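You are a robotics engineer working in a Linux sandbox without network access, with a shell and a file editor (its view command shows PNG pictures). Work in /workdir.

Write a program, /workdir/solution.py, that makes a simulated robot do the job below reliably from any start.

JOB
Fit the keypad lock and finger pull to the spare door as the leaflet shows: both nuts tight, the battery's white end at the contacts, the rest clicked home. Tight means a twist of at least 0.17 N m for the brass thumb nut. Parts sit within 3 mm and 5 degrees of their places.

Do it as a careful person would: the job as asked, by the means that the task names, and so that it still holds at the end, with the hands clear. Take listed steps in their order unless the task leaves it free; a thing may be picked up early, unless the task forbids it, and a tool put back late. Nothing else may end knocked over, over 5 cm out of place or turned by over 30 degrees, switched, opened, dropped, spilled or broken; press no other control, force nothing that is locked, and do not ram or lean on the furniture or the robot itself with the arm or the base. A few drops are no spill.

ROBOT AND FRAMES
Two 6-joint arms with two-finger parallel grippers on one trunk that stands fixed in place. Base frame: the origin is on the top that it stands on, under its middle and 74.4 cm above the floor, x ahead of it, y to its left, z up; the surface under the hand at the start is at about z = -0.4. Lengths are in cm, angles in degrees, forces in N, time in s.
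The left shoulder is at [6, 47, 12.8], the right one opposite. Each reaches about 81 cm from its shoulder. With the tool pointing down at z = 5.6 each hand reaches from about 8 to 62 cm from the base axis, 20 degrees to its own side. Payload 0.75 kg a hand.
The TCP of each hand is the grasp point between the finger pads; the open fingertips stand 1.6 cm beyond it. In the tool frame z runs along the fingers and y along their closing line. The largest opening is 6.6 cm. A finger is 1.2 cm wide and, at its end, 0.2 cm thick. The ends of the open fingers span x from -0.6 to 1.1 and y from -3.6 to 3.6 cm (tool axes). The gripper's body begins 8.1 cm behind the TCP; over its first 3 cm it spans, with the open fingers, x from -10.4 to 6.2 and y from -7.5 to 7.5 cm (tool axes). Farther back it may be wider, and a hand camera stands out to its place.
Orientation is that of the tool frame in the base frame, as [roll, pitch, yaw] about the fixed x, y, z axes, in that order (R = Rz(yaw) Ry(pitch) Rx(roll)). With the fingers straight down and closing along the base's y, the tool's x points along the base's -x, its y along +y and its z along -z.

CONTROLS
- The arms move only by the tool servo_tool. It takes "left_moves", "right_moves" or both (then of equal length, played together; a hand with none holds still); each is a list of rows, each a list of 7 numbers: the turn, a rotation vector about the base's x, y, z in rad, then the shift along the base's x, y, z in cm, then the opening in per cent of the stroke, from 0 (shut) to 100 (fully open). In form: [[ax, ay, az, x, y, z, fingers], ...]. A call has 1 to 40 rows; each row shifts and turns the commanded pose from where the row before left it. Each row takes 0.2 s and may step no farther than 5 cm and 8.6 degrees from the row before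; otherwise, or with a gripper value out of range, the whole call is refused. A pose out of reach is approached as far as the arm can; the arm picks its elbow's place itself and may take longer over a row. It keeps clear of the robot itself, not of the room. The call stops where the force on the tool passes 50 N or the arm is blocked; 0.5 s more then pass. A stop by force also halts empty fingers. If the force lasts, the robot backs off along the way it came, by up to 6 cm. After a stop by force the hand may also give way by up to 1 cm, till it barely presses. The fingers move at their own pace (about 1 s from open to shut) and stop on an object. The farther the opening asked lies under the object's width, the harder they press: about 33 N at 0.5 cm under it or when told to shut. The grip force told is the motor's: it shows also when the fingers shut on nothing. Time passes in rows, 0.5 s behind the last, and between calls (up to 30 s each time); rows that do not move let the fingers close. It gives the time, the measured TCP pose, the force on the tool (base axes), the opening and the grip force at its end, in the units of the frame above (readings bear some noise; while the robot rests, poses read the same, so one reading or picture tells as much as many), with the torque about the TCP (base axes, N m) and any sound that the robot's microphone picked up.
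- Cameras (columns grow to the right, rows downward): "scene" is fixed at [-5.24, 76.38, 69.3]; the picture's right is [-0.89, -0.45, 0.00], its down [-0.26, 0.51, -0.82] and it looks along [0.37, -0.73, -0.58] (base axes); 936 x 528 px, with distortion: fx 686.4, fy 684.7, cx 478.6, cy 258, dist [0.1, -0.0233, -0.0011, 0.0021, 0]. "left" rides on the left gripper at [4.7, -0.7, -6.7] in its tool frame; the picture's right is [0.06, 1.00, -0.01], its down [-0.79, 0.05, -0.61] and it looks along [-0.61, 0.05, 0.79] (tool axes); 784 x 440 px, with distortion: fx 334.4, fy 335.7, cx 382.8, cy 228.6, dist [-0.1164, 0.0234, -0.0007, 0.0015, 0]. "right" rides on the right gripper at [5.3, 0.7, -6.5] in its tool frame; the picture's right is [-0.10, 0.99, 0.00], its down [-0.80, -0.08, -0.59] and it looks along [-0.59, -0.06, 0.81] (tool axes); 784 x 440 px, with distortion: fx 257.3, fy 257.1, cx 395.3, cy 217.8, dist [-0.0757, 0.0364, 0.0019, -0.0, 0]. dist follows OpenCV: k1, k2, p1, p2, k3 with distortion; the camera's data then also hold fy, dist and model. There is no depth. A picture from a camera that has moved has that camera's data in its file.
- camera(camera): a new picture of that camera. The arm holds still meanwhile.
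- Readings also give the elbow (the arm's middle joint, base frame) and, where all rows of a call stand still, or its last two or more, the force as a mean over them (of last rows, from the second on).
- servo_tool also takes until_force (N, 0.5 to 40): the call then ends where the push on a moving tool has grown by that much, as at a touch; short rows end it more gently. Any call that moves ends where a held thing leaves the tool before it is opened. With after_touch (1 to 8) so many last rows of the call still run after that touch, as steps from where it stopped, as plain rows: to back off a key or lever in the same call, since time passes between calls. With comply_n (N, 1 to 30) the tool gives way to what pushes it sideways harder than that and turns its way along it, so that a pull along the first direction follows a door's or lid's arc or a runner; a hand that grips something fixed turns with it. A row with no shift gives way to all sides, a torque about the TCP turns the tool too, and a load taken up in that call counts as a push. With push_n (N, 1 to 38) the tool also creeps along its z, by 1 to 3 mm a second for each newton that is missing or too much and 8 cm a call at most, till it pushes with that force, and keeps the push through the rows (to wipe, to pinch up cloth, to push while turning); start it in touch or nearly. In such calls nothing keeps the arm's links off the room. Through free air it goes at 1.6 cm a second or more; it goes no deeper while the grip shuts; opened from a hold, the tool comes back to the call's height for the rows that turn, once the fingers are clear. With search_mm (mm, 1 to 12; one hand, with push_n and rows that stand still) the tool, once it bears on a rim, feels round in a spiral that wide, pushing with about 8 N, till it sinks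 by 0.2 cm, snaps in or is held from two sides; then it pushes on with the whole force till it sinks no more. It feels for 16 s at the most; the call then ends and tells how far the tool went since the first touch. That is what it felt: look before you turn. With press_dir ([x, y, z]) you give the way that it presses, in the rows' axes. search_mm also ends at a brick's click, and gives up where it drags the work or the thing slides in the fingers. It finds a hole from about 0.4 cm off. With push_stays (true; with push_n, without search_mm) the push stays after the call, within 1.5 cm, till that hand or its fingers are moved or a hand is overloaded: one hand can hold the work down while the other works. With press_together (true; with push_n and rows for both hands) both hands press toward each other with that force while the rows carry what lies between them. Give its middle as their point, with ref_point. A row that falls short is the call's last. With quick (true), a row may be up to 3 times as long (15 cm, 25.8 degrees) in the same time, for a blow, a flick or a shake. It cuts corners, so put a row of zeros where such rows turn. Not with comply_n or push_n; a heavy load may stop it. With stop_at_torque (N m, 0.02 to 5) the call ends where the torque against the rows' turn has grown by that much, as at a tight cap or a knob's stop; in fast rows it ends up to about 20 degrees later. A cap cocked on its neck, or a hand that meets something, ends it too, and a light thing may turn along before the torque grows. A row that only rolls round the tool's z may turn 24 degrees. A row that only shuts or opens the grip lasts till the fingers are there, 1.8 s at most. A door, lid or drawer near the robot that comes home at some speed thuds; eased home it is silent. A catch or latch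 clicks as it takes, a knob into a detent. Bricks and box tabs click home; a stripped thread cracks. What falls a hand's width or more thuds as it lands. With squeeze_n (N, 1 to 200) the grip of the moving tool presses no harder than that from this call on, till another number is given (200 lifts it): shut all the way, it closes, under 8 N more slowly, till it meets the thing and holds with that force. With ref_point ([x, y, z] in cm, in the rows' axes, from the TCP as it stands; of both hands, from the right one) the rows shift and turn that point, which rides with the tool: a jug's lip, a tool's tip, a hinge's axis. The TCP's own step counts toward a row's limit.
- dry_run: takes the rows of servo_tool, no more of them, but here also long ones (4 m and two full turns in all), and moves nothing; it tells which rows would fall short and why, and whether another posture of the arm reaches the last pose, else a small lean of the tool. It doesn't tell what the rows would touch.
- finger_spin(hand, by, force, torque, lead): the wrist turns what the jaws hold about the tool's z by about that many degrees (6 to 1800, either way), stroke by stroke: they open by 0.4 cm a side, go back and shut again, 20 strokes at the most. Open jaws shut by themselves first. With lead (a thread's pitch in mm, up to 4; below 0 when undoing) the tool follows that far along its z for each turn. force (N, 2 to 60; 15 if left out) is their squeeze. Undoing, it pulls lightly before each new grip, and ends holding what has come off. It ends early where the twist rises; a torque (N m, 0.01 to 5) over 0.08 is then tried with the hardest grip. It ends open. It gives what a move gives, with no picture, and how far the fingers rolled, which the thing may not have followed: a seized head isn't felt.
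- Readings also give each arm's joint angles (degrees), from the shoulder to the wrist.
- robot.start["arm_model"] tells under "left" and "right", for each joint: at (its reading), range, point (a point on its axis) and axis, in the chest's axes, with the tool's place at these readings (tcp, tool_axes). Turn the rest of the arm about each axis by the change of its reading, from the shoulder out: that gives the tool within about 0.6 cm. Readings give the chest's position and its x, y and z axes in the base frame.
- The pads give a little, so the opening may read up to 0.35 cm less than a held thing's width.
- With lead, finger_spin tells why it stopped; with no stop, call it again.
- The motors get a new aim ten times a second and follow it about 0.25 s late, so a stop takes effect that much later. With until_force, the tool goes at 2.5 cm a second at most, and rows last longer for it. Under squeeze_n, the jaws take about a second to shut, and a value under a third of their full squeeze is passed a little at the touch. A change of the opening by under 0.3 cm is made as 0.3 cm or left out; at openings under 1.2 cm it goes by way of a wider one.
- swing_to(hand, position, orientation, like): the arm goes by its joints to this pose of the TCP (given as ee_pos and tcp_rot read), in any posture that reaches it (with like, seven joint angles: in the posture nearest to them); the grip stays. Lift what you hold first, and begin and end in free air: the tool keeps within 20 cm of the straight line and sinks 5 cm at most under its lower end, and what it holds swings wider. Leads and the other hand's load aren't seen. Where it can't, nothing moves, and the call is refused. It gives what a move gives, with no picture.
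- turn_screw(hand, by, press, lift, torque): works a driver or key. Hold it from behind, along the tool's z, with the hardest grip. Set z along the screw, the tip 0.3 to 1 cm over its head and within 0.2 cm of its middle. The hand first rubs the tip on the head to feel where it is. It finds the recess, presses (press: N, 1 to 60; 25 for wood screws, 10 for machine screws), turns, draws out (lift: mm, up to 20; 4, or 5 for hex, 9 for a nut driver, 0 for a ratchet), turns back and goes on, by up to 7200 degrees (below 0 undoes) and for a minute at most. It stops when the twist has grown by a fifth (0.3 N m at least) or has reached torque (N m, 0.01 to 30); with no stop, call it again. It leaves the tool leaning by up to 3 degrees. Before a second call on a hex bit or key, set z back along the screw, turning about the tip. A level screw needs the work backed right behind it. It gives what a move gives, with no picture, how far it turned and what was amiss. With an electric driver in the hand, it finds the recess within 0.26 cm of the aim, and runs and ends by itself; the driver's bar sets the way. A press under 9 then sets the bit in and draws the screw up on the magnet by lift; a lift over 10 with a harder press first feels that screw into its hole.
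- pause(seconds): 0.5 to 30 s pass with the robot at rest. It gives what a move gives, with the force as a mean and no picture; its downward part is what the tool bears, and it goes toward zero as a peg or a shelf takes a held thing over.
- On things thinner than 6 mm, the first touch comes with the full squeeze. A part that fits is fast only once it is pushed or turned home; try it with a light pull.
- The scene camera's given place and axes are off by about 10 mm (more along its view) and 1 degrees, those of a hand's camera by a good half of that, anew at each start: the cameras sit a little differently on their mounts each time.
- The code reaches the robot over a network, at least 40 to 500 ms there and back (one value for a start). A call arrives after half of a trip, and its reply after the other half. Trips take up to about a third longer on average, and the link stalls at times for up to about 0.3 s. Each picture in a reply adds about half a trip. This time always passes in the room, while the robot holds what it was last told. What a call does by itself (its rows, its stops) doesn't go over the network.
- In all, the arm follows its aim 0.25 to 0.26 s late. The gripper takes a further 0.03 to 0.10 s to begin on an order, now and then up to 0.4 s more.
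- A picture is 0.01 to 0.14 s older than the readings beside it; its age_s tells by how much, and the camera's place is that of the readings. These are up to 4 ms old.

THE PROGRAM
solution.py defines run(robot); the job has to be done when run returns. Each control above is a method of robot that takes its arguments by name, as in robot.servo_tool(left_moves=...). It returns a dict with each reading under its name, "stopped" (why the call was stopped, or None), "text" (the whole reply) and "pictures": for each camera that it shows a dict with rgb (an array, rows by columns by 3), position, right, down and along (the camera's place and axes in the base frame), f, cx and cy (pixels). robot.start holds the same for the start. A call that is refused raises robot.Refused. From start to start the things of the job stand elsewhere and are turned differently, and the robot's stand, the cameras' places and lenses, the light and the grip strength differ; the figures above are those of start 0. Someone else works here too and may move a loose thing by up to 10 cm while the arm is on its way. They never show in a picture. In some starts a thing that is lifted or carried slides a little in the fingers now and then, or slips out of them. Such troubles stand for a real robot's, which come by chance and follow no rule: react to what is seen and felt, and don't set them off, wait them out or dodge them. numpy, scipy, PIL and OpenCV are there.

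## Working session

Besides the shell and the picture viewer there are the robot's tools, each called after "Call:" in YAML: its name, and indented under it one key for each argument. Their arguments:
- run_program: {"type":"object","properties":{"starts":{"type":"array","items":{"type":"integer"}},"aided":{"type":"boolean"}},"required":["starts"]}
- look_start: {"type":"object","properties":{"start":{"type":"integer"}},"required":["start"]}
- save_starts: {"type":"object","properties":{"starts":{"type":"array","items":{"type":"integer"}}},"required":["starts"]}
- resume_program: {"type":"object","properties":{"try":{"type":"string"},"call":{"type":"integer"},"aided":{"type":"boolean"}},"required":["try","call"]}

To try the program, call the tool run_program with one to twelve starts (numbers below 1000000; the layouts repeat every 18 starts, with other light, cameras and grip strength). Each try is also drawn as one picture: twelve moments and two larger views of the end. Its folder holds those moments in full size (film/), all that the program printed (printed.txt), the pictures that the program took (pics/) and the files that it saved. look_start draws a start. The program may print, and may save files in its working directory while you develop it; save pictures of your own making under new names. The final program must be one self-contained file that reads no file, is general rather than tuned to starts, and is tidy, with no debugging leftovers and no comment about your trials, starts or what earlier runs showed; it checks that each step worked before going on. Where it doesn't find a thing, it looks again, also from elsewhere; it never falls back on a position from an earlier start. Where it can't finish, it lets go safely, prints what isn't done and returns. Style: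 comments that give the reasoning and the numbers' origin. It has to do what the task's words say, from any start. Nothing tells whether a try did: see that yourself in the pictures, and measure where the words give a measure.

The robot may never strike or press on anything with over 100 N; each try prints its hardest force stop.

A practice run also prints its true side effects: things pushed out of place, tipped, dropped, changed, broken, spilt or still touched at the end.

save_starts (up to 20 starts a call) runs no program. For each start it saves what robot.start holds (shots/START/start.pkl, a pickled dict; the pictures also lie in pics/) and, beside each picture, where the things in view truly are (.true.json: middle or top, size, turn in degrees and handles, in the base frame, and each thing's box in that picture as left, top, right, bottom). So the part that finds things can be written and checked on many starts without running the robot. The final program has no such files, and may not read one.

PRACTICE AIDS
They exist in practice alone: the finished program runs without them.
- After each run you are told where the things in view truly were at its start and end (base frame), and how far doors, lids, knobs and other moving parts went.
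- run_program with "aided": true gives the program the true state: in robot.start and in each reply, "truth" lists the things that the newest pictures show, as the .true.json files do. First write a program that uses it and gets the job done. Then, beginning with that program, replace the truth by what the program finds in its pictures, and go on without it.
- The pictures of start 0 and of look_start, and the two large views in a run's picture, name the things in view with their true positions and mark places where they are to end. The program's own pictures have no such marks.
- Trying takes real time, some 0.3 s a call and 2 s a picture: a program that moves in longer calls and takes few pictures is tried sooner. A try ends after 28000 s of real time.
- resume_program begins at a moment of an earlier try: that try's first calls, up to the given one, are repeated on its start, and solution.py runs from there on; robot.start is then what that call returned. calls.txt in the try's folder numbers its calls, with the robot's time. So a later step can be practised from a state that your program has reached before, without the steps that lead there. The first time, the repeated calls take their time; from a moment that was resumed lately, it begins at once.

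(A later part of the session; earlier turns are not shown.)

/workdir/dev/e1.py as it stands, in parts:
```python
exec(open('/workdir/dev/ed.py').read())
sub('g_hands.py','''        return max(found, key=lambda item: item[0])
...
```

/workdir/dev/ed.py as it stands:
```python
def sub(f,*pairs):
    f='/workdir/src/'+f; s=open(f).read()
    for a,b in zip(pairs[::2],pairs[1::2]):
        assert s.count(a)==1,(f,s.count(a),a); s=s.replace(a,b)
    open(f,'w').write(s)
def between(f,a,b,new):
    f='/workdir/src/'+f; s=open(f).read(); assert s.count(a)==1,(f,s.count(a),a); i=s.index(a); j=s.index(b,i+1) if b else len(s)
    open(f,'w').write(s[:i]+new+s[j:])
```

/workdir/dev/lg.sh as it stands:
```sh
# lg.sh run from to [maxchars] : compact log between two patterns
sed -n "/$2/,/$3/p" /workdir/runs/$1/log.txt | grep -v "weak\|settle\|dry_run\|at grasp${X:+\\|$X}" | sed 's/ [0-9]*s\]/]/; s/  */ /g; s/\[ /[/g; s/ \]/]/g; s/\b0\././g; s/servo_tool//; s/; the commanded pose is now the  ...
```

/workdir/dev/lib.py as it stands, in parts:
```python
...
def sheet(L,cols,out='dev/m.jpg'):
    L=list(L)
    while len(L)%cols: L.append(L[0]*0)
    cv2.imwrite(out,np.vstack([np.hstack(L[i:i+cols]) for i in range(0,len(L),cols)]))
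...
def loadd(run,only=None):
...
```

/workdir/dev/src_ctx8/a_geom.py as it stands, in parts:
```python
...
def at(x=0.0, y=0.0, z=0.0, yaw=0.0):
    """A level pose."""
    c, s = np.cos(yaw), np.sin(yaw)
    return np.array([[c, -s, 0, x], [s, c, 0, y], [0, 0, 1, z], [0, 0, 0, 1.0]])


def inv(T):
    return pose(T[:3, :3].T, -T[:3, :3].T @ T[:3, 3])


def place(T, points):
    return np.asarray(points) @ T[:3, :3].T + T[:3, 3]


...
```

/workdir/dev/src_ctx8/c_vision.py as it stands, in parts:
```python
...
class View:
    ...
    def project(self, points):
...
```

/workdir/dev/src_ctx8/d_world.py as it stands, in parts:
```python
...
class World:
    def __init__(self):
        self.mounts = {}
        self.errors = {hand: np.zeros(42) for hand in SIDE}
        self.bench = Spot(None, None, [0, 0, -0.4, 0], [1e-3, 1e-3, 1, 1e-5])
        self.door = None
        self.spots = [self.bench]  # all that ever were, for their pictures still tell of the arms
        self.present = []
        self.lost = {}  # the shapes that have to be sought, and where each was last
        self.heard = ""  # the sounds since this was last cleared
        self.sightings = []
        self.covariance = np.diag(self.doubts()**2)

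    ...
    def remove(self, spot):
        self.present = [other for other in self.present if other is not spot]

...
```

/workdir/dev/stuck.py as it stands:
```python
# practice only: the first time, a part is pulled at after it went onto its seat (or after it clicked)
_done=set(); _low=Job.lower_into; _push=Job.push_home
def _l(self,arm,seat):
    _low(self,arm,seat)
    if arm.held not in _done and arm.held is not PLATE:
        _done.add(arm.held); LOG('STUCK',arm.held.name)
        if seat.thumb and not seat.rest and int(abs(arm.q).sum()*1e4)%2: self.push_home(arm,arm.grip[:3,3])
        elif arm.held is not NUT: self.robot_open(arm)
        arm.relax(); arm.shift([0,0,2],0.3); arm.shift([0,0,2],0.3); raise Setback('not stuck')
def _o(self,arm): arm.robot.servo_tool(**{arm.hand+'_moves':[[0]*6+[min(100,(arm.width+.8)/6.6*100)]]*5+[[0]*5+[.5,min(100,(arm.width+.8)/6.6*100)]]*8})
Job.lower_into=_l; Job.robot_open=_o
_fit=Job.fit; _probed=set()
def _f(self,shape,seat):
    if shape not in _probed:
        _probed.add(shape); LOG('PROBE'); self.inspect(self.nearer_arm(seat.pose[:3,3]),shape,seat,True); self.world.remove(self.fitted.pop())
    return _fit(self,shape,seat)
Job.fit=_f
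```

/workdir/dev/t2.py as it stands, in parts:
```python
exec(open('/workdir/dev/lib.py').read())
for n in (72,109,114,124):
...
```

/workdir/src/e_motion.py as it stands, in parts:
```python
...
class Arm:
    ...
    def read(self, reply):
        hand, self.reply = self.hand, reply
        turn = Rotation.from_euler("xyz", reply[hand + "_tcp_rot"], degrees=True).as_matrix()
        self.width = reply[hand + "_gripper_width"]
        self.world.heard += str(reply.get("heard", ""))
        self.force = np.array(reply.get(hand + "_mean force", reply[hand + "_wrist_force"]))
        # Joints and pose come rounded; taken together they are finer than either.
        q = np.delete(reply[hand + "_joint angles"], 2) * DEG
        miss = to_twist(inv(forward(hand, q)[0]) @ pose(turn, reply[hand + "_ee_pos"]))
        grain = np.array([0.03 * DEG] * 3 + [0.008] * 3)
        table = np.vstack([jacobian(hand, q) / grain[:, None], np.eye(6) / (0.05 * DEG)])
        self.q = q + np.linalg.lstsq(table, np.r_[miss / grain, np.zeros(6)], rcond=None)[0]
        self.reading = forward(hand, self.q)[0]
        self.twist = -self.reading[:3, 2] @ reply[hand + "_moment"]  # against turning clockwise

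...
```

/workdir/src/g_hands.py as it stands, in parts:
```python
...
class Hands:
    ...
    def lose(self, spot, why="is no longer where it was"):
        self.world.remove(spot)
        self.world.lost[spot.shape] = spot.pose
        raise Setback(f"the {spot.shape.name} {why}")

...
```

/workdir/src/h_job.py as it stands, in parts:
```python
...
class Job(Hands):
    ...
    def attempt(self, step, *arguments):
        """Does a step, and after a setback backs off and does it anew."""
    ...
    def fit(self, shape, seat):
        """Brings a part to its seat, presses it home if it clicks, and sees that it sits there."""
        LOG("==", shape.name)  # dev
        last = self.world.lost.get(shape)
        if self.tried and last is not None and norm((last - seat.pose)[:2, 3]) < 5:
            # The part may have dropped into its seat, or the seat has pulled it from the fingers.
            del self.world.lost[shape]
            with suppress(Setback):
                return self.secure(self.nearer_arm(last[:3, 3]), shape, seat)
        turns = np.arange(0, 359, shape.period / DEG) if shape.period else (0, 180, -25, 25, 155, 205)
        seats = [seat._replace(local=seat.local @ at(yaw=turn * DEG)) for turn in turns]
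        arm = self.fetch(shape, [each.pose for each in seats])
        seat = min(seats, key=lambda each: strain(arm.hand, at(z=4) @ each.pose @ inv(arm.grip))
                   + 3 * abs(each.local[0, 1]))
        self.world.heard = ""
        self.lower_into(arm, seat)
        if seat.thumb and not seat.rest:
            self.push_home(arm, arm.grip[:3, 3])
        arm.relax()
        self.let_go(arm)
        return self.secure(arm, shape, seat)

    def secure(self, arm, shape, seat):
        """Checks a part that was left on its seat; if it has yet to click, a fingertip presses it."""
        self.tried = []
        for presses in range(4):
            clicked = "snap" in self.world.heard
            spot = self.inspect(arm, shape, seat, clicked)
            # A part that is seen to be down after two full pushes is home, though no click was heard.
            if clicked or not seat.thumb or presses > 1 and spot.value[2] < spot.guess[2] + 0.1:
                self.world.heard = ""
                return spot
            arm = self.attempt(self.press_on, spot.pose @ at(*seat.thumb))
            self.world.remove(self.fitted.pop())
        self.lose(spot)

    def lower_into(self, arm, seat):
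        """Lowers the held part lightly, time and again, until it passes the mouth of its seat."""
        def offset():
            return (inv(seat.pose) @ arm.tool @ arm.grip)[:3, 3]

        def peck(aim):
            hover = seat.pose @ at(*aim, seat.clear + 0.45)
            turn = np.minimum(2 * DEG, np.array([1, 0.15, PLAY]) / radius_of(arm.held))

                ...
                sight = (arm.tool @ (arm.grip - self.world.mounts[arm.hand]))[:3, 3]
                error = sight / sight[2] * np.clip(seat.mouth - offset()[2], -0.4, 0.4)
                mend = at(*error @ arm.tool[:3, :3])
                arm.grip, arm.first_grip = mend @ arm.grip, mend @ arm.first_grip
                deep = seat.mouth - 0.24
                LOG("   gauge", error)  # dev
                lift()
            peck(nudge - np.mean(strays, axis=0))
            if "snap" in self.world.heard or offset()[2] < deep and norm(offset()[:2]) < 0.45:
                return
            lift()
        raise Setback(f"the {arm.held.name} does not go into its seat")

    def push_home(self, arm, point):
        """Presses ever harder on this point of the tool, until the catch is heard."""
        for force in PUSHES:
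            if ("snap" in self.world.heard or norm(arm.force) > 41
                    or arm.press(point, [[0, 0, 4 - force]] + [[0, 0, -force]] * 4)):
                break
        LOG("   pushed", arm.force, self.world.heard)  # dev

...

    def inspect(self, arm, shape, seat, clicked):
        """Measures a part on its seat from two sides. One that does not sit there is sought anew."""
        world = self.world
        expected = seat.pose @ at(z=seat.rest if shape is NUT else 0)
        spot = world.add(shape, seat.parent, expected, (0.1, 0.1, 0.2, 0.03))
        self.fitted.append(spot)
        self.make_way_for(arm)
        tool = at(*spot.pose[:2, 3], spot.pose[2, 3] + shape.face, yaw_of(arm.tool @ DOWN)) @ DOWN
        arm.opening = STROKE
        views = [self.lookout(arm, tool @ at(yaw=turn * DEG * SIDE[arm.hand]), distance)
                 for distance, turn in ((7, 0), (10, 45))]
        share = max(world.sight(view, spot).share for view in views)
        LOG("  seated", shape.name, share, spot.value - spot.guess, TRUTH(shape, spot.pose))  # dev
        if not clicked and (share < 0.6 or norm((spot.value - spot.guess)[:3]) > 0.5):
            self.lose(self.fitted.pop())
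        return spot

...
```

View /workdir/dev/m.jpg

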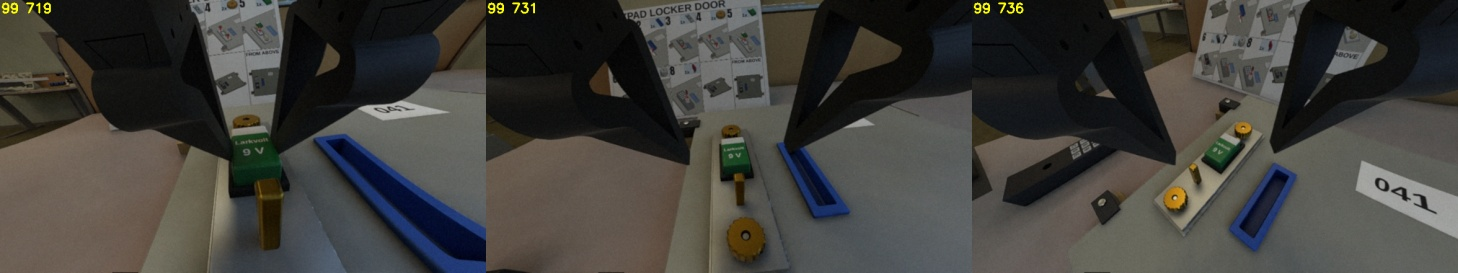

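```bash
cd /workdir && grep -h "heard" runs/0[23]*/log.txt | grep -v servo_tool | head -5 | cut -c1-100; python - <<'EOF'
exec(open('dev/ed.py').read())
sub('d_world.py','''        self.heard = ""  # the sounds since this was last cleared
''','''        self.clicked = False  # whether the catch of the part being fitted holds it, by the sounds
''')
sub('e_motion.py','''        self.world.heard += str(reply.get("heard", ""))
''','''        for sound in re.findall("snap|pop", str(reply.get("heard"))):
            self.world.clicked = sound == "snap"  # a catch that lets go again pops
            if sound == "pop":
                print("A catch has let go.")
''')
between('h_job.py','''    def secure(self''','''    def lower_into''','''    def secure(self, arm, shape, seat):
        """Checks a part that was left on its seat; if it has yet to click, a fingertip presses it."""
        world, self.tried = self.world, []
        for presses in range(4):
            spot = self.inspect(arm, shape, seat)
            if world.clicked or not seat.thumb:
                world.clicked = False
                return spot
            if presses > 1 and spot.value[2] < spot.guess[2] + 0.1:
                print(f"No click was heard, but after two full pushes the {shape.name} is down.")
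                return spot
            arm = self.attempt(self.press_on, spot.pose @ at(*seat.thumb))
            world.remove(self.fitted.pop())
        self.lose(spot, "does not click home")

''')
sub('h_job.py','''        self.world.heard = ""
        self.lower_into''','''        self.world.clicked = False
        self.lower_into''',
'''if "snap" in self.world.heard or offset()''','''if self.world.clicked or offset()''',
'''if ("snap" in self.world.heard or norm''','''if (self.world.clicked or norm''',
'''arm.force, self.world.heard)''','''arm.force, self.world.clicked)''',
'''def inspect(self, arm, shape, seat, clicked):''','''def inspect(self, arm, shape, seat):''',
'''if not clicked and (share''','''if not world.clicked and (share''')
EOF
grep -n "heard" src/*.py | cut -c1-120; sed -i 's/self.inspect(self.nearer_arm(seat.pose\[:3,3\]),shape,seat,True); self.world.remove(self.fitted.pop())/pass/' dev/stuck.py; cat src/a_geom.py | sed -n 1,30p; grep -c "pushed" runs/03[0-8]*/log.txt | awk -F: '{s+=$2} END{print s}'; grep -h "pushed" runs/03[0-8]*/log.txt | grep -v snap | cut -c1-100
```

```text
[2793 4853s]       > pause {'seconds': 0.5} heard: snap
src/a_geom.py:8:seat's mouth, pressed until its catch is heard, and then measured where it sits. A part that slips,
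src/e_motion.py:39:        for sound in re.findall("snap|pop", str(reply.get("heard"))):
src/h_job.py:206:                print(f"No click was heard, but after two full pushes the {shape.name} is down.")
src/h_job.py:264:        """Presses ever harder on this point of the tool, until the catch is heard."""
"""Fits the keypad lock and the finger pull to the spare door.

The leaflet's order is: finger pull, lock plate, two thumb nuts, battery, keypad cover, knob, key.

Each part is found by fitting a model of its edges to the hand cameras' pictures. The same fits tell
how far the soft arms are from where their motors read them, which brings a held part to within a
millimetre of its seat. The rest is done by feel: a part is lowered lightly until it passes the
seat's mouth, pressed until its catch is heard, and then measured where it sits. A part that slips,
falls or is moved is sought again, set upright if need be, and fitted anew.

Lengths are in cm, forces in N and angles in rad, unless a line says otherwise.
"""

import re
from contextlib import suppress
from functools import lru_cache, partial
from itertools import accumulate, cycle, product
from typing import NamedTuple

import cv2
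import numpy as np
from scipy.linalg import block_diag
from scipy.ndimage import gaussian_filter1d
from scipy.spatial.transform import Rotation

# ------------------------------------------------------------------------------------------
# Poses: 4 x 4 matrices in cm. A small change of pose is a twist (turn in rad, shift in cm).
# ------------------------------------------------------------------------------------------

DEG = np.pi / 180
237
[804 1396s]    pushed [ 5.82  7.84 42.33] 
[1011 1785s]    pushed [ 3.19 -4.69 43.97] 
[884 1582s]    pushed [ 0.15  0.47 38.  ] 
[1249 1981s]    pushed [ 4.53 11.14 40.43] 
[729 1334s]    pushed [ 7.79 14.27 42.98] 
[843 1467s]    pushed [-4.44 -3.3  38.03] 
[879 1622s]    pushed [ 2.24 -0.88 39.67] 
[973 1780s]    pushed [ 0.72 -2.13 39.92] 
[997 1829s]    pushed [ 1.54 -1.81 44.27] 
[1019 1863s]    pushed [ 1.83 -1.55 43.25] 
[1041 1897s]    pushed [ 1.91 -1.92 41.36] 
[1063 1931s]    pushed [ 0.81 -2.27 40.63] 
[1312 2425s]    pushed [-0.28  0.14 41.59] 
[1336 2474s]    pushed [ 1.99 -2.41 43.97] 
[1358 2508s]    pushed [ 2.18 -2.63 40.9 ] 
[778 1523s]    pushed [ 0.53 -0.56 40.93] 
[817 1469s]    pushed [ 2.09 -2.29 44.7 ] 
[741 1548s]    pushed [ 3.37 -3.51 43.77] 
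```

```bash
cd /workdir && for f in $(grep -l "pushed \[[^]]*\] $" runs/03[0-8]*/log.txt); do echo "-- $f"; grep "pushed\|seated\|  down\|== " $f | grep -B2 -A3 "pushed \[[^]]*\] $" | sed 's/ [0-9]*s\]/]/; s/  */ /g; s/\b0\././g' | cut -c1-125; done
```

```text
-- runs/030_start55/log.txt
[761] == knob
[799] down [.05 .1 .13] r[.7 .2 .4] [ 2.88 6.27 10.23] truth-est [ .39 .03 -.06] yaw -.2 tilt 1
[804] pushed [ 5.82 7.84 42.33] 
[817] seated knob 1.00 [. .05 .11 .01] truth-est [.44 .05 .03] yaw .6 tilt 0
[827] pushed [ 2.02 -4.36 28.96] snap
[838] seated knob .98 [.03 .01 .09 .02] truth-est [ .4 .1 -.06] yaw .2 tilt 0
-- runs/030_start63/log.txt
[835] == knob
[1006] down [ .14 -.01 .11] r[-.1 .2 -.4] [ 3.37 -6.23 10.08] truth-est [ .3 -.11 .14] yaw -.1 tilt 1
[1011] pushed [ 3.19 -4.69 43.97] 
[1024] seated knob 1.00 [ .04 -.01 .17 -.01] truth-est [ .39 -.11 .12] yaw -1.2 tilt 0
[1033] pushed [ .18 -2.11 24.23] snap
[1043] seated knob .98 [ .05 -.02 .03 -.01] truth-est [ .39 -.1 .14] yaw .2 tilt 0
-- runs/030_start69/log.txt
[801] == knob
[878] down [-.06 .03 .15] r[ .2 -1.4 -.1] [ 1.88 -2.67 12.06] truth-est [-.09 -.22 .03] yaw .1 tilt 1
[884] pushed [ .15 .47 38. ] 
[897] seated knob .98 [ .05 .03 .2 -. ] truth-est [-.1 -.17 .06] yaw -.8 tilt 0
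[905] pushed [ 2.68 -3.79 32.03] snap
[916] seated knob .98 [ .04 .03 .05 -. ] truth-est [-.08 -.17 -.01] yaw .3 tilt 0
-- runs/032_start78/log.txt
[1201] == knob
[1244] down [ .06 -.08 .05] r[-.7 -.1 .4] [ 2.92 7.81 10.7 ] truth-est [-.07 -.27 .16] yaw -.6 tilt 1
[1249] pushed [ 4.53 11.14 40.43] 
[1261] seated knob .98 [-.03 -.02 .14 .01] truth-est [-.07 -.16 .08] yaw -.6 tilt 0
[1271] pushed [-2.52 1.3 26.32] snap
[1281] seated knob .98 [-.01 -.01 .06 -.01] truth-est [-.1 -.14 .05] yaw -.7 tilt 0
-- runs/032_start79/log.txt
[675] == battery
[724] down [ .1 .03 -.04] r[ .3 -1.1 .6] [ 2.12 5.49 12.78] truth-est [-.35 .29 .17] yaw .8 tilt 1
[729] pushed [ 7.79 14.27 42.98] 
[741] seated battery .98 [-.01 -.02 .11 .01] truth-est [-.21 .34 .07] yaw 1.1 tilt 0
[750] pushed [ .69 -2.16 19.12] snap
[760] seated battery .98 [ .01 .01 -. .01] truth-est [-.23 .3 .03] yaw 1.0 tilt 0
-- runs/034_start78/log.txt
[770] == knob
[837] down [-.01 -.1 .12] r[-.6 .1 .2] [ 4.12 7.95 10.31] truth-est [-.2 -.23 .06] yaw -.4 tilt 1
[843] pushed [-4.44 -3.3 38.03] 
[855] seated knob .98 [-.02 .04 .17 .01] truth-est [-.15 -.18 .01] yaw -.5 tilt 0
[866] pushed [ .01 -3.19 27.58] snap
[876] seated knob .98 [ .03 .05 .04 -.01] truth-est [-.18 -.15 .05] yaw .3 tilt 0
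-- runs/035_start84/log.txt
[825] == battery
[873] down [ .08 -.05 .03] r[ .2 -.6 -.4] [-.44 -.27 10.92] truth-est [-.8 .43 .07] yaw 1.5 tilt 1
[879] pushed [ 2.24 -.88 39.67] 
[891] seated battery .92 [ .02 -.03 .08 . ] truth-est [-.76 .43 .12] yaw .9 tilt 0
[898] pushed [ 1.08 -.97 20.39] snap
[909] seated battery .90 [ .01 -. . . ] truth-est [-.76 .41 .08] yaw .8 tilt 0
-- runs/035_start94/log.txt
[951] down [.14 .05 .56] r[ .1 -1.4 .2] [ .2 -.21 13.6 ] truth-est [-.79 -.06 .04] yaw .7 tilt 179
[967] down [.36 .02 . ] r[ . -2.2 -.5] [ 1.05 -.88 2.39] truth-est [-.81 -.05 .08] yaw 1.4 tilt 179
[973] pushed [ .72 -2.13 39.92] 
[986] seated battery .80 [ .18 .01 -.06 -. ] truth-est [-.63 -.03 .18] yaw .1 tilt 180
[997] pushed [ 1.54 -1.81 44.27] 
[1008] seated battery .67 [. . . .] truth-est [-.46 -. .11] yaw -.1 tilt 180
[1019] pushed [ 1.83 -1.55 43.25] 
[1030] seated battery .70 [ .13 .01 .13 -.01] truth-est [-.6 -.03 -.02] yaw .2 tilt 180
[1041] pushed [ 1.91 -1.92 41.36] 
[1052] seated battery .75 [ .09 -.01 .14 -.01] truth-est [-.56 -. -.03] yaw .4 tilt 180
[1063] pushed [ .81 -2.27 40.63] 
[1070] == battery
[1306] down [ .09 -.02 .15] r[ 1.2 -.1 -1.4] [-.62 .15 12.59] truth-est [-.45 -.12 -.16] yaw -179.7 tilt 177
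[1312] pushed [-.28 .14 41.59] 
[1325] seated battery .76 [-.01 -. -.04 -. ] truth-est [-.45 -.04 .1 ] yaw -179.8 tilt 180
[1336] pushed [ 1.99 -2.41 43.97] 
[1347] seated battery .71 [-.06 . .02 -.01] truth-est [-.4 -.03 .02] yaw -179.8 tilt 180
[1358] pushed [ 2.18 -2.63 40.9 ] 
[1369] seated battery .75 [-.05 .01 .01 -.01] truth-est [-.41 -.04 .03] yaw -179.7 tilt 180
[1369] == keypad cover
[1405] down [-.01 -.01 .06] r[-.3 -.1 -.4] [-1.54 -1.17 11.76] truth-est [-.34 -.07 -.02] yaw .3 tilt 0
-- runs/038_start100/log.txt
[731] == knob
[772] down [ .08 -.05 .11] r[-.4 -.1 -.3] [ 1.46 -3.04 11.56] truth-est [-.33 .18 .14] yaw .7 tilt 0
[778] pushed [ .53 -.56 40.93] 
[791] seated knob .97 [ .06 -. .13 -.02] truth-est [-.3 .23 .11] yaw .3 tilt 0
[800] pushed [ 2.04 -5.41 33.35] snap
[811] seated knob .98 [ .04 -.01 .01 -.02] truth-est [-.29 .14 .12] yaw -.6 tilt 0
-- runs/038_start101/log.txt
[757] seated battery .26 [. . . .] truth-est [-.8 -1.25 .62] yaw .1 tilt 0
[811] down [ .07 -.02 .04] r[-.1 -.2 -.3] [ 1.51 -2.39 12.3 ] truth-est [-.01 -.18 .04] yaw .4 tilt 1
[817] pushed [ 2.09 -2.29 44.7 ] 
[829] seated battery .90 [ .05 .03 .04 -. ] truth-est [ .02 -.23 .13] yaw -.7 tilt 0
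[836] pushed [-2.56 3.36 18.72] snap
[847] seated battery .92 [-. -. -. -.01] truth-est [ .07 -.2 -.06] yaw -.3 tilt 0
-- runs/038_start107/log.txt
[682] == battery
[735] down [ .08 .06 -.04] r[-.1 -1.1 .2] [ 1.24 -1.75 13.41] truth-est [-.28 .09 .24] yaw -.1 tilt 3
[741] pushed [ 3.37 -3.51 43.77] 
[753] seated battery .95 [.01 .06 .1 . ] truth-est [-.23 .13 .15] yaw .1 tilt 0
[759] pushed [ 1.63 -2.06 15.31] snap
[770] seated battery .97 [-.01 .04 . -. ] truth-est [-.22 .05 .14] yaw .2 tilt 0
```

```bash
cd /workdir && grep -n "^class Battery" -A34 src/b_shapes.py; X="grip\|hover\|settle\|weak\|pushed\|above" W=140 bash dev/lg.sh 035_start94 "== battery" "== keypad" 3200
```

```text
171:class Battery:
172-    """A green block with a white band on top at its +x end, and two terminals beyond that."""
173-    name, face, period, cell = "battery", 1.75, 2 * np.pi, 0.2
174-    BAND = 0.9
175-    body = (rect(4.45, 2.6, -0.175), 0, 1.75)
176-    solids = [body]
177-    marks = np.vstack([rim(rect(1.1, 2.5, 1.5), 1.75, LIGHT, 0.15, (1, 1, 0, 1)),
178-                       line([BAND, -1.2, 1.75], [BAND, 1.2, 1.75], [1, 0, 0], GREEN)])
179-
180-    def edges(self, eye):
181-        rows = silhouette(*self.body, eye, GREEN, 0.2)
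182-        if eye[2] < self.face:
183-            return rows
184-        green = rows[:, 0] < np.where(rows[:, 2] > 1.7, self.BAND, 2.0)
185-        return np.vstack([rows[green], self.marks])
186-
187-
188-class Cover:
189-    name, face, period, cell = "keypad cover", 3.0, 2 * np.pi, 0.25
190-    TOP = 2.9
191-    body = (rect(17.4, 5.56), 0, TOP)
192-    solids = [body]
193-    marks = np.vstack([rim(rect(1.45, 1.23, 1.3 + 1.867 * i, 1.564 * j), 3.04, LIGHT, 0.7)
194-                       for i in range(4) for j in (-1, 0, 1)]
195-                      + [rim(disc(1.35, Plate.SPINDLE_X), TOP, ANY)])
196-
197-    def edges(self, eye):
198-        rows = silhouette(*self.body, eye, DARK, 0.4)
199-        return np.vstack([self.marks, rows]) if eye[2] > self.TOP else rows
200-
201-
202-class Knob:
203-    """The keyway runs along x; the underside has the square hole for the spindle."""
204-    name, face, period, cell = "knob", 2.5, np.pi, 0.1
205-    solids = [(disc(3.2), 0, 2.5)]
[626] == battery
[627] fetch battery left True [42.86 33.71 -1.02] [-.05 . 2.28] r[. . .]
[631] again battery [(98, .94), (98, .94), (57, .66), (55, .64)]
[642] shut 2.55 [-.11 .12 .2] r[-.5 -. .2] [-.6 -.38 2.24]
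[648] DROP battery [39.62 25.53 11.51]
[649] >  {} heard: thud
[651] SLIP battery 2.55 .00 [39.56 25.58 11.52]
[651] !! the battery has slipped
[655] == battery
[668] search battery [39.56 25.58 -1.03] [(57, 90), (54, 90), (49, 86), (40, 16), (39, 90), (36, 38)]
[680] search battery [41.84 21. 5.08] [(44, 0), (43, 21), (39, 44), (36, 76), (35, 22), (31, 31)]
[704] search battery [26.77 33.38 .29] [(69, 90), (68, 90), (50, 67), (39, 16), (38, 73), (36, 158)]
[716] search battery [23.64 15.68 3.8] [(46, 0), (42, 18), (40, 20), (39, 90), (39, 36), (37, 56)]
[758] search battery [26.49 33.01 .29] [(72, 90), (68, 86), (65, 90), (61, 100), (46, 18), (39, 19)]
[770] search battery [29.38 52.49 3.79] [(30, 20), (27, 64), (27, 39), (22, 30), (22, 20)]
[813] search battery [19.98 -16.15 5.09] [(43, 95), (41, 100), (39, 69), (38, 98), (38, 69), (27, 90)]
[825] search battery [65.9 -31.41 .29] [(0, 89), (0, 87), (0, 83), (0, 63), (0, 54), (0, 36)]
[837] search battery [52.56 -39.14 .29] [(27, 90), (22, 90), (0, 172), (0, 84), (0, 53), (0, 41)]
[837] found [25.71 34.56 .29] truth-est [.19 -.76 -1.19] yaw .2 tilt 90
[838] fetch battery left False [25.71 34.56 .29] [-.17 .78 1.] r[-69.3 -69.3 -69.3]
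[843] again battery [(65, .74), (65, .74), (71, .81), (66, .75)]
[852] shut 4.73 [.13 -.01 .04] r[.2 .1 .2] [-.67 -.09 4.69]
[867] put [-.01 -. -.09] r[-.5 -. .4] 44.61 [-2.2 4.2 11.4]
[886] search battery [20.52 -.05 2.87] [(92, 180), (82, 0), (80, 0), (78, 0), (60, 90), (51, 90)]
[886] found [21.17 .07 2.86] truth-est [-1.17 -.17 .04] yaw -178.8 tilt 136
[887] fetch battery left True [21.17 .07 2.86] [-.05 . 2.28] r[. . .]
[892] again battery [(71, .83), (78, .75), (70, .81), (67, .74)]
[893] fetch battery left True [21.13 .42 2.74] [-.35 . 2.28] r[. . 180.]
[897] again battery [(67, .78), (67, .78), (66, .77), (62, .68)]
[906] shut 2.55 [.07 .04 .13] r[-. -.1 -.2] [.75 -2.35 3.9]
[925] down [.11 . .64] r[1.4 -3.5 -.8] [-.76 1.1 13.24] truth-est [-.76 -.12 .09] yaw .8 tilt 177
[936] down [.14 .6 .71] r[-.8 -4.3 -.] [-.53 .26 14.03] truth-est [-.84 -.01 -.01] yaw .9 tilt 177
[936] gauge [-.06 -. -.11]
[951] down [.14 .05 .56] r[.1 -1.4 .2] [.2 -.21 13.6] truth-est [-.79 -.06 .04] yaw .7 tilt 179
[967] down [.36 .02 .] r[. -2.2 -.5] [1.05 -.88 2.39] truth-est [-.81 -.05 .08] yaw 1.4 tilt 179
[986] seated battery .80 [.18 .01 -.06 -.] truth-est [-.63 -.03 .18] yaw .1 tilt 180
[1008] seated battery .67 [. . . .] truth-est [-.46 -. .11] yaw -.1 tilt 180
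[1030] seated battery .70 [.13 .01 .13 -.01] truth-est [-.6 -.03 -.02] yaw .2 tilt 180
[1052] seated battery .75 [.09 -.01 .14 -.01] truth-est [-.56 -. -.03] yaw .4 tilt 180
[1066] !! the battery is no longer where it was
[1070] == battery
[1083] search battery [32.36 14.8 3.79] [(63, 0), (50, 13), (41, 27), (40, 93), (38, 50), (36, 16)]
[1108] search battery [32.39 6.84 4.16] [(55, 90), (50, 14), (45, 90), (42, 89), (38, 91), (34, 87)]
[1120] search battery [26.62 14.24 5.1] [(45, 107), (45, 51), (44, 110
```

```bash
cd /workdir && cat dev/lib.py | cut -c1-220; ls runs/035_start94 | head
```

```text
import os; os.environ["OPENBLAS_NUM_THREADS"]="1"
import glob,pickle,time,sys
for f in sorted(glob.glob('/workdir/src/[a-z]_*.py')): exec(compile(open(f).read(),f,'exec'))
np.set_printoptions(precision=2,suppress=True,linewidth=190)
def rd(d,h): return pose(Rotation.from_euler('xyz',d[h+'_tcp_rot'],degrees=True).as_matrix(),d[h+'_ee_pos'])
def mkview(p,d,h,name=''):
    T=rd(d,h); v=View(h,p,inverse(h,T),d[h+'_gripper_width']); U,_,W=np.linalg.svd(np.array([p['right'],p['down'],p['along']]).T)
    v.stated=inv(T)@pose(U@W,p['position']); v.name=name; v.tool=T; return v
def tru(l):
    o={}
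    for t in l: o.setdefault(t['name'].split()[-1],[]).append(at(*t['centre'][:2],t['foot_top_z'][0],(t['yaw']+90)*DEG))
    return o
def load(run):
    log=pickle.load(open(run+'/log.pkl','rb')); fs=sorted(glob.glob(run+'/pics/*.png'))[3:]; out=[]; last=log[0][2]; k=0
    for n,a,d,c in log:
        if 't' in d: last=d
        if n=='camera':
            h=a['camera']; f=fs[k]; k+=1; assert h in f
            if h=='scene': continue
            v=mkview({**d['pictures'][h],'rgb':cv2.imread(f)[:,:,::-1]},last,h,f.split('/')[-1][:-4]); v.truth=tru(d.get('truth',[])); out.append(v)
    return out
def draw(v,T,rows,im=None,col=(0,255,0)):
    im=v.lens['rgb'][:,:,::-1].copy() if im is None else im
    for p in np.clip(v.project(place(T,rows[:,:3])),-1e4,1e4).round().astype(int): cv2.circle(im,tuple(p.tolist()),0,col,-1)
    return im
def crop(v,T,rows,size=300,txt=''):
    u=v.project(place(T,rows[:,:3])); ok=v.shows(u); w=u[ok] if ok.any() else np.array([[0,0],[783,439]]); c=(w.min(0)+w.max(0))/2; s=-size/((w.max(0)-w.min(0)).max()+24)
    im=cv2.warpAffine(v.lens['rgb'][:,:,::-1].copy(),np.array([[s,0,size/2-s*c[0]],[0,s,size/2-s*c[1]]]),(size,size),flags=2)
    ag=np.zeros(len(u),bool); ag[ok]=v.equations(T,rows,2)[1]
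    for p,o,a in zip(u,ok,ag): cv2.circle(im,tuple(np.clip(((p-c)*s+size/2).round(),-1e4,1e4).astype(int).tolist()),1,(0,255,0) if a else (0,0,255) if o else (255,0,255),-1)
    cv2.putText(im,txt,(2,12),0,.45,(0,255,255)); return im
def sheet(L,cols,out='dev/m.jpg'):
    L=list(L)
    while len(L)%cols: L.append(L[0]*0)
    cv2.imwrite(out,np.vstack([np.hstack(L[i:i+cols]) for i in range(0,len(L),cols)]))
SHN={type(s).__name__:s for s in (DOOR,PULL,PLATE,NUT,BATTERY,COVER,KNOB,KEY,STAND)}
def loadd(run,only=None):
    D=pickle.load(open(f'/workdir/runs/{run}/dev.pkl','rb')); out=[]
    fs=sorted(glob.glob(f'/workdir/runs/{run}/pics/*.png'),key=lambda f:int(f.split('/')[-1].split('_')[0]))[3:]
    for d,f in zip(D['views'],fs):
        if only is not None and d['n'] not in only: continue
        im=cv2.imread(f)
        if im is None: continue
        v=View(d['hand'],{**d['lens'],'rgb':im[:,:,::-1]},d['joints'],d['width'],[(SHN[s],g) for s,g in d['holding']]); v.d=d; v.n=d['n']; v.truth=tru(d['truth']); out.append(v)
        if 'mount' in d: v.blot_fingers(d['mount'])
    return out,D['log']
def LOG(*a): print(*['%.2f'%x if isinstance(x,float) else x for x in a])
def TW(T):
    t=to_twist(T); return f'{t[3:]} r{(t[:3]/DEG).round(1)}'
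def TRUTH(*a): return ''
def offline(run):
    A,log=loadd(run); W=World(); import json
    for h in SIDE:
        vs=[v for v in A if v.hand==h]; p=vs[0].lens; st=inv(forward(h,vs[0].joints)[0])@pose(np.column_stack([p['right'],p['down'],p['along']]),p['position'])
        W.mounts[h]=inv(find_mount([v for v in vs if v.width>1.5][:4],st).pose)
        for v in vs: v.blot_fingers(W.mounts[h])
    W.find_door(A[:14]); return W,A
class _D: pass
class FakeArm:
    def __init__(s,h): s.hand=h
    def can_reach(s,T): return True
def state(run,n=10**9):
    V=[v for v in pickle.load(open(f'/workdir/runs/{run}/dev.pkl','rb'))['views'] if v['n']<=n and 'present' in v]
    W=World(); J=Job.__new__(Job); J.world=W; J.fitted=[]; J.arms={h:FakeArm(h) for h in SIDE}; P=V[-1]['present']
    D=[T for s,T in P if s=='Door'][0]; W.bench.value[2]=D[2,3]-3.8; W.door=W.add(DOOR,W.bench,D)
    for s,T in P:
        if s!='Door':
            sp=W.add(SHN[s],W.bench if T[2,3]<D[2,3]-2 else W.door,T); l=place(inv(D),T[:3,3])
            if sp.parent is W.door and abs(l[0])<7.5 and -1<l[1]<9: J.fitted.append(sp)
    return J
def options(J,spot,k=8):
    room=Room(J.world,[spot]+J.mates(spot.shape)); c=sorted([(grasp_cost(room,h,spot.shape,spot.pose,g),i,h,g) for h in SIDE for i,g in enumerate(grasps(spot.shape,spot.pose))],key=lambda x:x[0])
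    for cost,i,h,g in c[:k]:
        if cost<np.inf: print('  %.1f'%cost,h,TW(g.tool@DOWN),'w',g.width,'o %.1f'%g.opening,(lambda s:s and TW(inv(spot.pose)@s[-1]@spot.pose))(J.slide_for(J.arms[h],spot,g)))
calls.txt
dev.pkl
film
film.png
log.txt
pics
printed.txt
solution.py
```

```bash
cd /workdir && cat > dev/t1.py <<'EOF'
exec(open('/workdir/dev/lib.py').read())
L=[]
A,_=loadd('035_start94',set(range(627,643))|set(range(690,705))|set(range(838,853))|set(range(870,906)))
for v in A:
    t=[t for t in v.d['truth'] if 'battery' in t['name']]
    if not t or 'camera' not in v.d: continue
    c=v.project(place(inv(v.d['camera']),np.array([t[0]['centre']])+[.6,0,0]))[0]; s=-2.0
    im=cv2.warpAffine(v.lens['rgb'][:,:,::-1].copy(),np.array([[s,0,110-s*c[0]],[0,s,110-s*c[1]]]),(220,220),flags=2); cv2.putText(im,str(v.n),(2,12),0,.45,(0,255,255)); L.append(im)
sheet(L,6)
EOF
python dev/t1.py; grep -n "class View" -A95 src/c_vision.py | cut -d- -f2- | cut -c1-120
```

```text
8:class View:
    """One picture of a hand's camera, with the arm's readings at that moment."""

    def __init__(self, hand, picture, joints, width, holding=()):
        self.hand, self.joints, self.width, self.lens = hand, joints, width, picture
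        self.holding = holding  # (shape, its pose in the tool's frame), if any
        image = np.asarray(picture["rgb"], np.float32)
        # The upper part is mostly bench or door, both grey: it sets brightness and colour cast.
        self.image = image / np.maximum(np.median(image[:200:3, ::3], axis=(0, 1)), 30)
        self.clear = np.zeros(image.shape[:2], np.uint8)
        self.clear[4:-4, 4:-4] = 1

    def project(self, points):
        lens = self.lens
        depth = np.maximum(points[..., 2], 0.1)
        x, y = points[..., 0] / depth, points[..., 1] / depth
        k1, k2, p1, p2, k3 = lens.get("dist", np.zeros(5))
        r = np.minimum(x * x + y * y, 5)
        gain = 1 + r * (k1 + r * (k2 + r * k3))
        u = (x * gain + 2 * p1 * x * y + p2 * (r + 2 * x * x)) * lens["f"] + lens["cx"]
        v = (y * gain + p1 * (r + 2 * y * y) + 2 * p2 * x * y) * lens.get("fy", lens["f"])
        return np.stack([u, v + lens["cy"]], -1)

    def blot(self, mask, corners):
        """Clears from the mask what a convex body covers (its corners in the camera's frame)."""
        points = np.vstack([(corners + share * (corners[:, None] - corners)).reshape(-1, 3)
                            for share in (0.25, 0.5)] + [corners])
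        points = points[points[:, 2] > 0.5]
        if len(points):
            pixels = np.clip(self.project(points), -2e4, 2e4).astype(np.int32)
            cv2.fillConvexPoly(mask, cv2.convexHull(pixels), 0)
            cv2.polylines(mask, [cv2.convexHull(pixels)], True, 0, 5)

    def blot_fingers(self, mount):
        for side in (1, -1):
            corners = (FINGER + [0, self.width / 2, 0]) * [1, side, 1]
            self.blot(self.clear, place(inv(mount), corners))

    def shows(self, pixels):
        columns, rows = np.clip(pixels, 0, np.array(self.clear.shape[::-1]) - 1).astype(int).T
        return self.clear[rows, columns] > 0

    def edge_offsets(self, pixels, normals, spans, shades, reach):
        """How far along each normal the picture's edge lies, and how strong it is."""
        steps = np.arange(-reach - 2, reach + 2.01, 0.5)
        grid = (pixels[:, None, None] + normals[:, None, None] * steps[:, None, None]
                + spans[:, None, None] * np.linspace(-0.4, 0.4, 5)[:, None])
        grid = grid.reshape(len(pixels), -1, 2).astype(np.float32)
        cuts = cv2.remap(self.image, grid, None, cv2.INTER_CUBIC, borderMode=cv2.BORDER_REPLICATE)
        cuts = cuts.reshape(len(pixels), len(steps), 5, 3).mean(2)
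        fall = -2 * gaussian_filter1d(cuts, 1.5, axis=1, order=1, mode="nearest")
        fall = np.where((shades == ANY)[:, None], norm(fall) / np.sqrt(3),
                        np.einsum("ndc,nc->nd", fall, SHADES[shades]))
        peak = (fall >= np.roll(fall, 1, 1)) & (fall >= np.roll(fall, -1, 1)) & (abs(steps) <= reach)
        best = np.clip(np.argmax(peak * fall / (1 + (steps / reach)**2), 1), 1, len(steps) - 2)
        each = np.arange(len(pixels))
        before, top, after = fall[each, best - 1], fall[each, best], fall[each, best + 1]
        offsets = steps[best] + 0.25 * (before - after) / np.minimum(before - 2 * top + after, -1e-9)
        strengths = top * peak[each, best]
        return np.where(strengths > FAINT, offsets, 0), np.where(strengths > FAINT, strengths, 0)

    def equations(self, T, rows, reach):
        """Weighted rows [slope to T's twist, offset] of the edges in view, and which agree."""
        stretch = np.cumsum(rows[:, 11]).astype(int)
        shown = self.shows(self.project(place(T, rows[:, :3])))
        if not shown.any():
            return np.zeros((0, 7)), np.zeros(0, bool)
        rows, stretch = rows[shown], stretch[shown]
        points = place(T, rows[:, :3])
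        pixels = self.project(points)
        slopes = np.stack([self.project(points + 0.01 * axis) - pixels for axis in T[:3, :3].T], 2)
        slopes /= 0.01
        tangents = np.einsum("nij,nj->ni", slopes, rows[:, 3:6])
        normals = unit(tangents[:, ::-1] * [1, -1])
        normals *= np.sign(np.einsum("ni,nij,nj->n", normals, slopes, rows[:, 6:9]))[:, None]
        offsets, strengths = self.edge_offsets(pixels, normals, tangents * rows[:, 10:11],
                                               rows[:, 9].astype(int), reach)
        slopes = np.einsum("ni,nij->nj", normals, slopes)
        # Besides the grain of each edge (0.4 px), a whole stretch may be off together: by blur
        # (0.2 px) and by rounded edges and the error of the size (0.015 cm). So most of what a
        # stretch has in common is taken out, and its direction keeps the full weight.
        bias = np.hypot(0.2, 0.015 * norm(slopes))
        weights = np.minimum(1, strengths / (4 * FAINT)) / 0.4**2
        weights /= 1 + offsets**2 / (bias**2 + (reach / 4)**2)
        table = np.c_[np.cross(rows[:, :3], slopes), slopes, offsets]
        mates = (stretch[:, None] == stretch) * (weights + 1e-9)
        total = mates.sum(1)
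        table -= mates @ table * ((1 - (1 + total * bias**2)**-0.5) / total)[:, None]
        table *= np.sqrt(weights)[:, None]
        return table, (strengths > 0) & (abs(offsets) < 0.3 + 2 * bias)


class Fit:
    """The pose, in a camera's frame, at which a shape's edges lie best on some pictures.

    shots: for each picture its view, that camera's frame as seen in it, and edges(eye). doubt: how
```

View /workdir/dev/m.jpg

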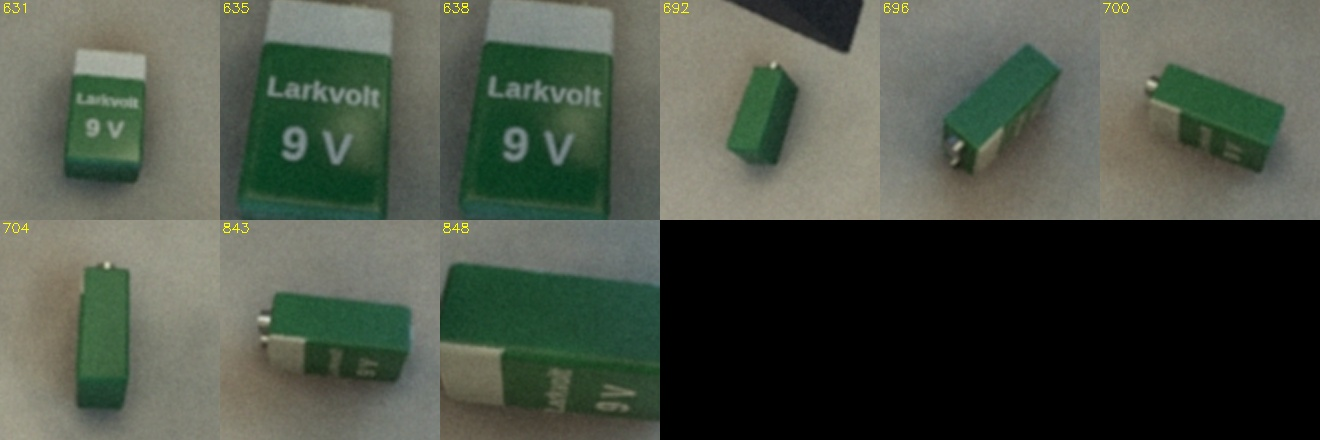

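```bash
cd /workdir && grep -n "SHADES =" -B3 -A3 src/*.py | cut -c1-150; grep -A1 "search battery" runs/0[23]*/log.txt | grep found | sed 's/runs.//; s/.log.txt//; s/  */ /g' | cut -c1-120
```

```text
src/b_shapes.py-6-
src/b_shapes.py-7-DARK, LIGHT, BLUE, BRASS, RED, GREEN, ANY = range(7)
src/b_shapes.py-8-# Mixes of red, green and blue. Those of the colours are nought on greys, so shadows drop out.
src/b_shapes.py:9:SHADES = np.array([[-1 / 3] * 3, [1 / 3] * 3, [-1, 0, 1], [0.5, 0.5, -1], [1, -1, 0],
src/b_shapes.py-10-                   [-0.8, 1, -0.2], [0, 0, 0]], np.float32)
src/b_shapes.py-11-
src/b_shapes.py-12-
025_start19-[2368 3512s] found [46.06 29.02 0.9 ] truth-est [ 0.54 -0.22 -1.6 ] yaw 179.9 tilt 0
025_start23-[3571 5377s] found [46.45 37.83 0.55] truth-est [-0.15 0.77 -1.35] yaw -0.9 tilt 90
029_start35-[1387 2707s] found [30.84 19.13 -0.09] truth-est [-0.24 -0.03 0.09] yaw 0.6 tilt 0
029_start39-[642 1149s] found [ 13.2 -25.33 -0.79] truth-est [ 0.1 0.03 -0.01] yaw 0.5 tilt 0
029_start43-[668 1188s] found [ 42.86 -18.95 3.82] truth-est [ 0.04 0.35 -0.02] yaw 1.0 tilt 0
035_start84-[837 1549s] found [27.59 -2.2 2.98] truth-est [-0.39 0.3 0.02] yaw 1.5 tilt 0
035_start91-[741 1357s] found [39.96 27. -0.74] truth-est [0.34 0.1 0.04] yaw 0.1 tilt 0
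035_start94-[837 1558s] found [25.71 34.56 0.29] truth-est [ 0.19 -0.76 -1.19] yaw 0.2 tilt 90
035_start94-[886 1644s] found [21.17 0.07 2.86] truth-est [-1.17 -0.17 0.04] yaw -178.8 tilt 136
035_start94-[1261 2333s] found [32.08 14.78 3.81] truth-est [-0.28 0.02 0.09] yaw 179.2 tilt 180
035_start95-[699 1389s] found [46.64 32.53 0.39] truth-est [ 0.56 -0.83 -1.19] yaw -179.2 tilt 90
035_start95-[751 1493s] found [26.72 0.24 2.96] truth-est [0.38 0.06 0.04] yaw 0.7 tilt 0
035_start97-[765 1599s] found [ 24.95 -42.66 -0.14] truth-est [0.35 0.36 0.14] yaw 0.4 tilt 0
035_start98-[768 1564s] found [17.9 -4.71 3.74] truth-est [ 0.5 -0.09 0.06] yaw -0.5 tilt 0
035_start98-[811 1654s] found [38.91 8.24 5.07] truth-est [ 0.59 0.06 -0.37] yaw 0.1 tilt 16
038_start101-[771 1398s] found [38.03 7.35 5.05] truth-est [-0.03 -0.15 0.05] yaw -0.8 tilt 0
```

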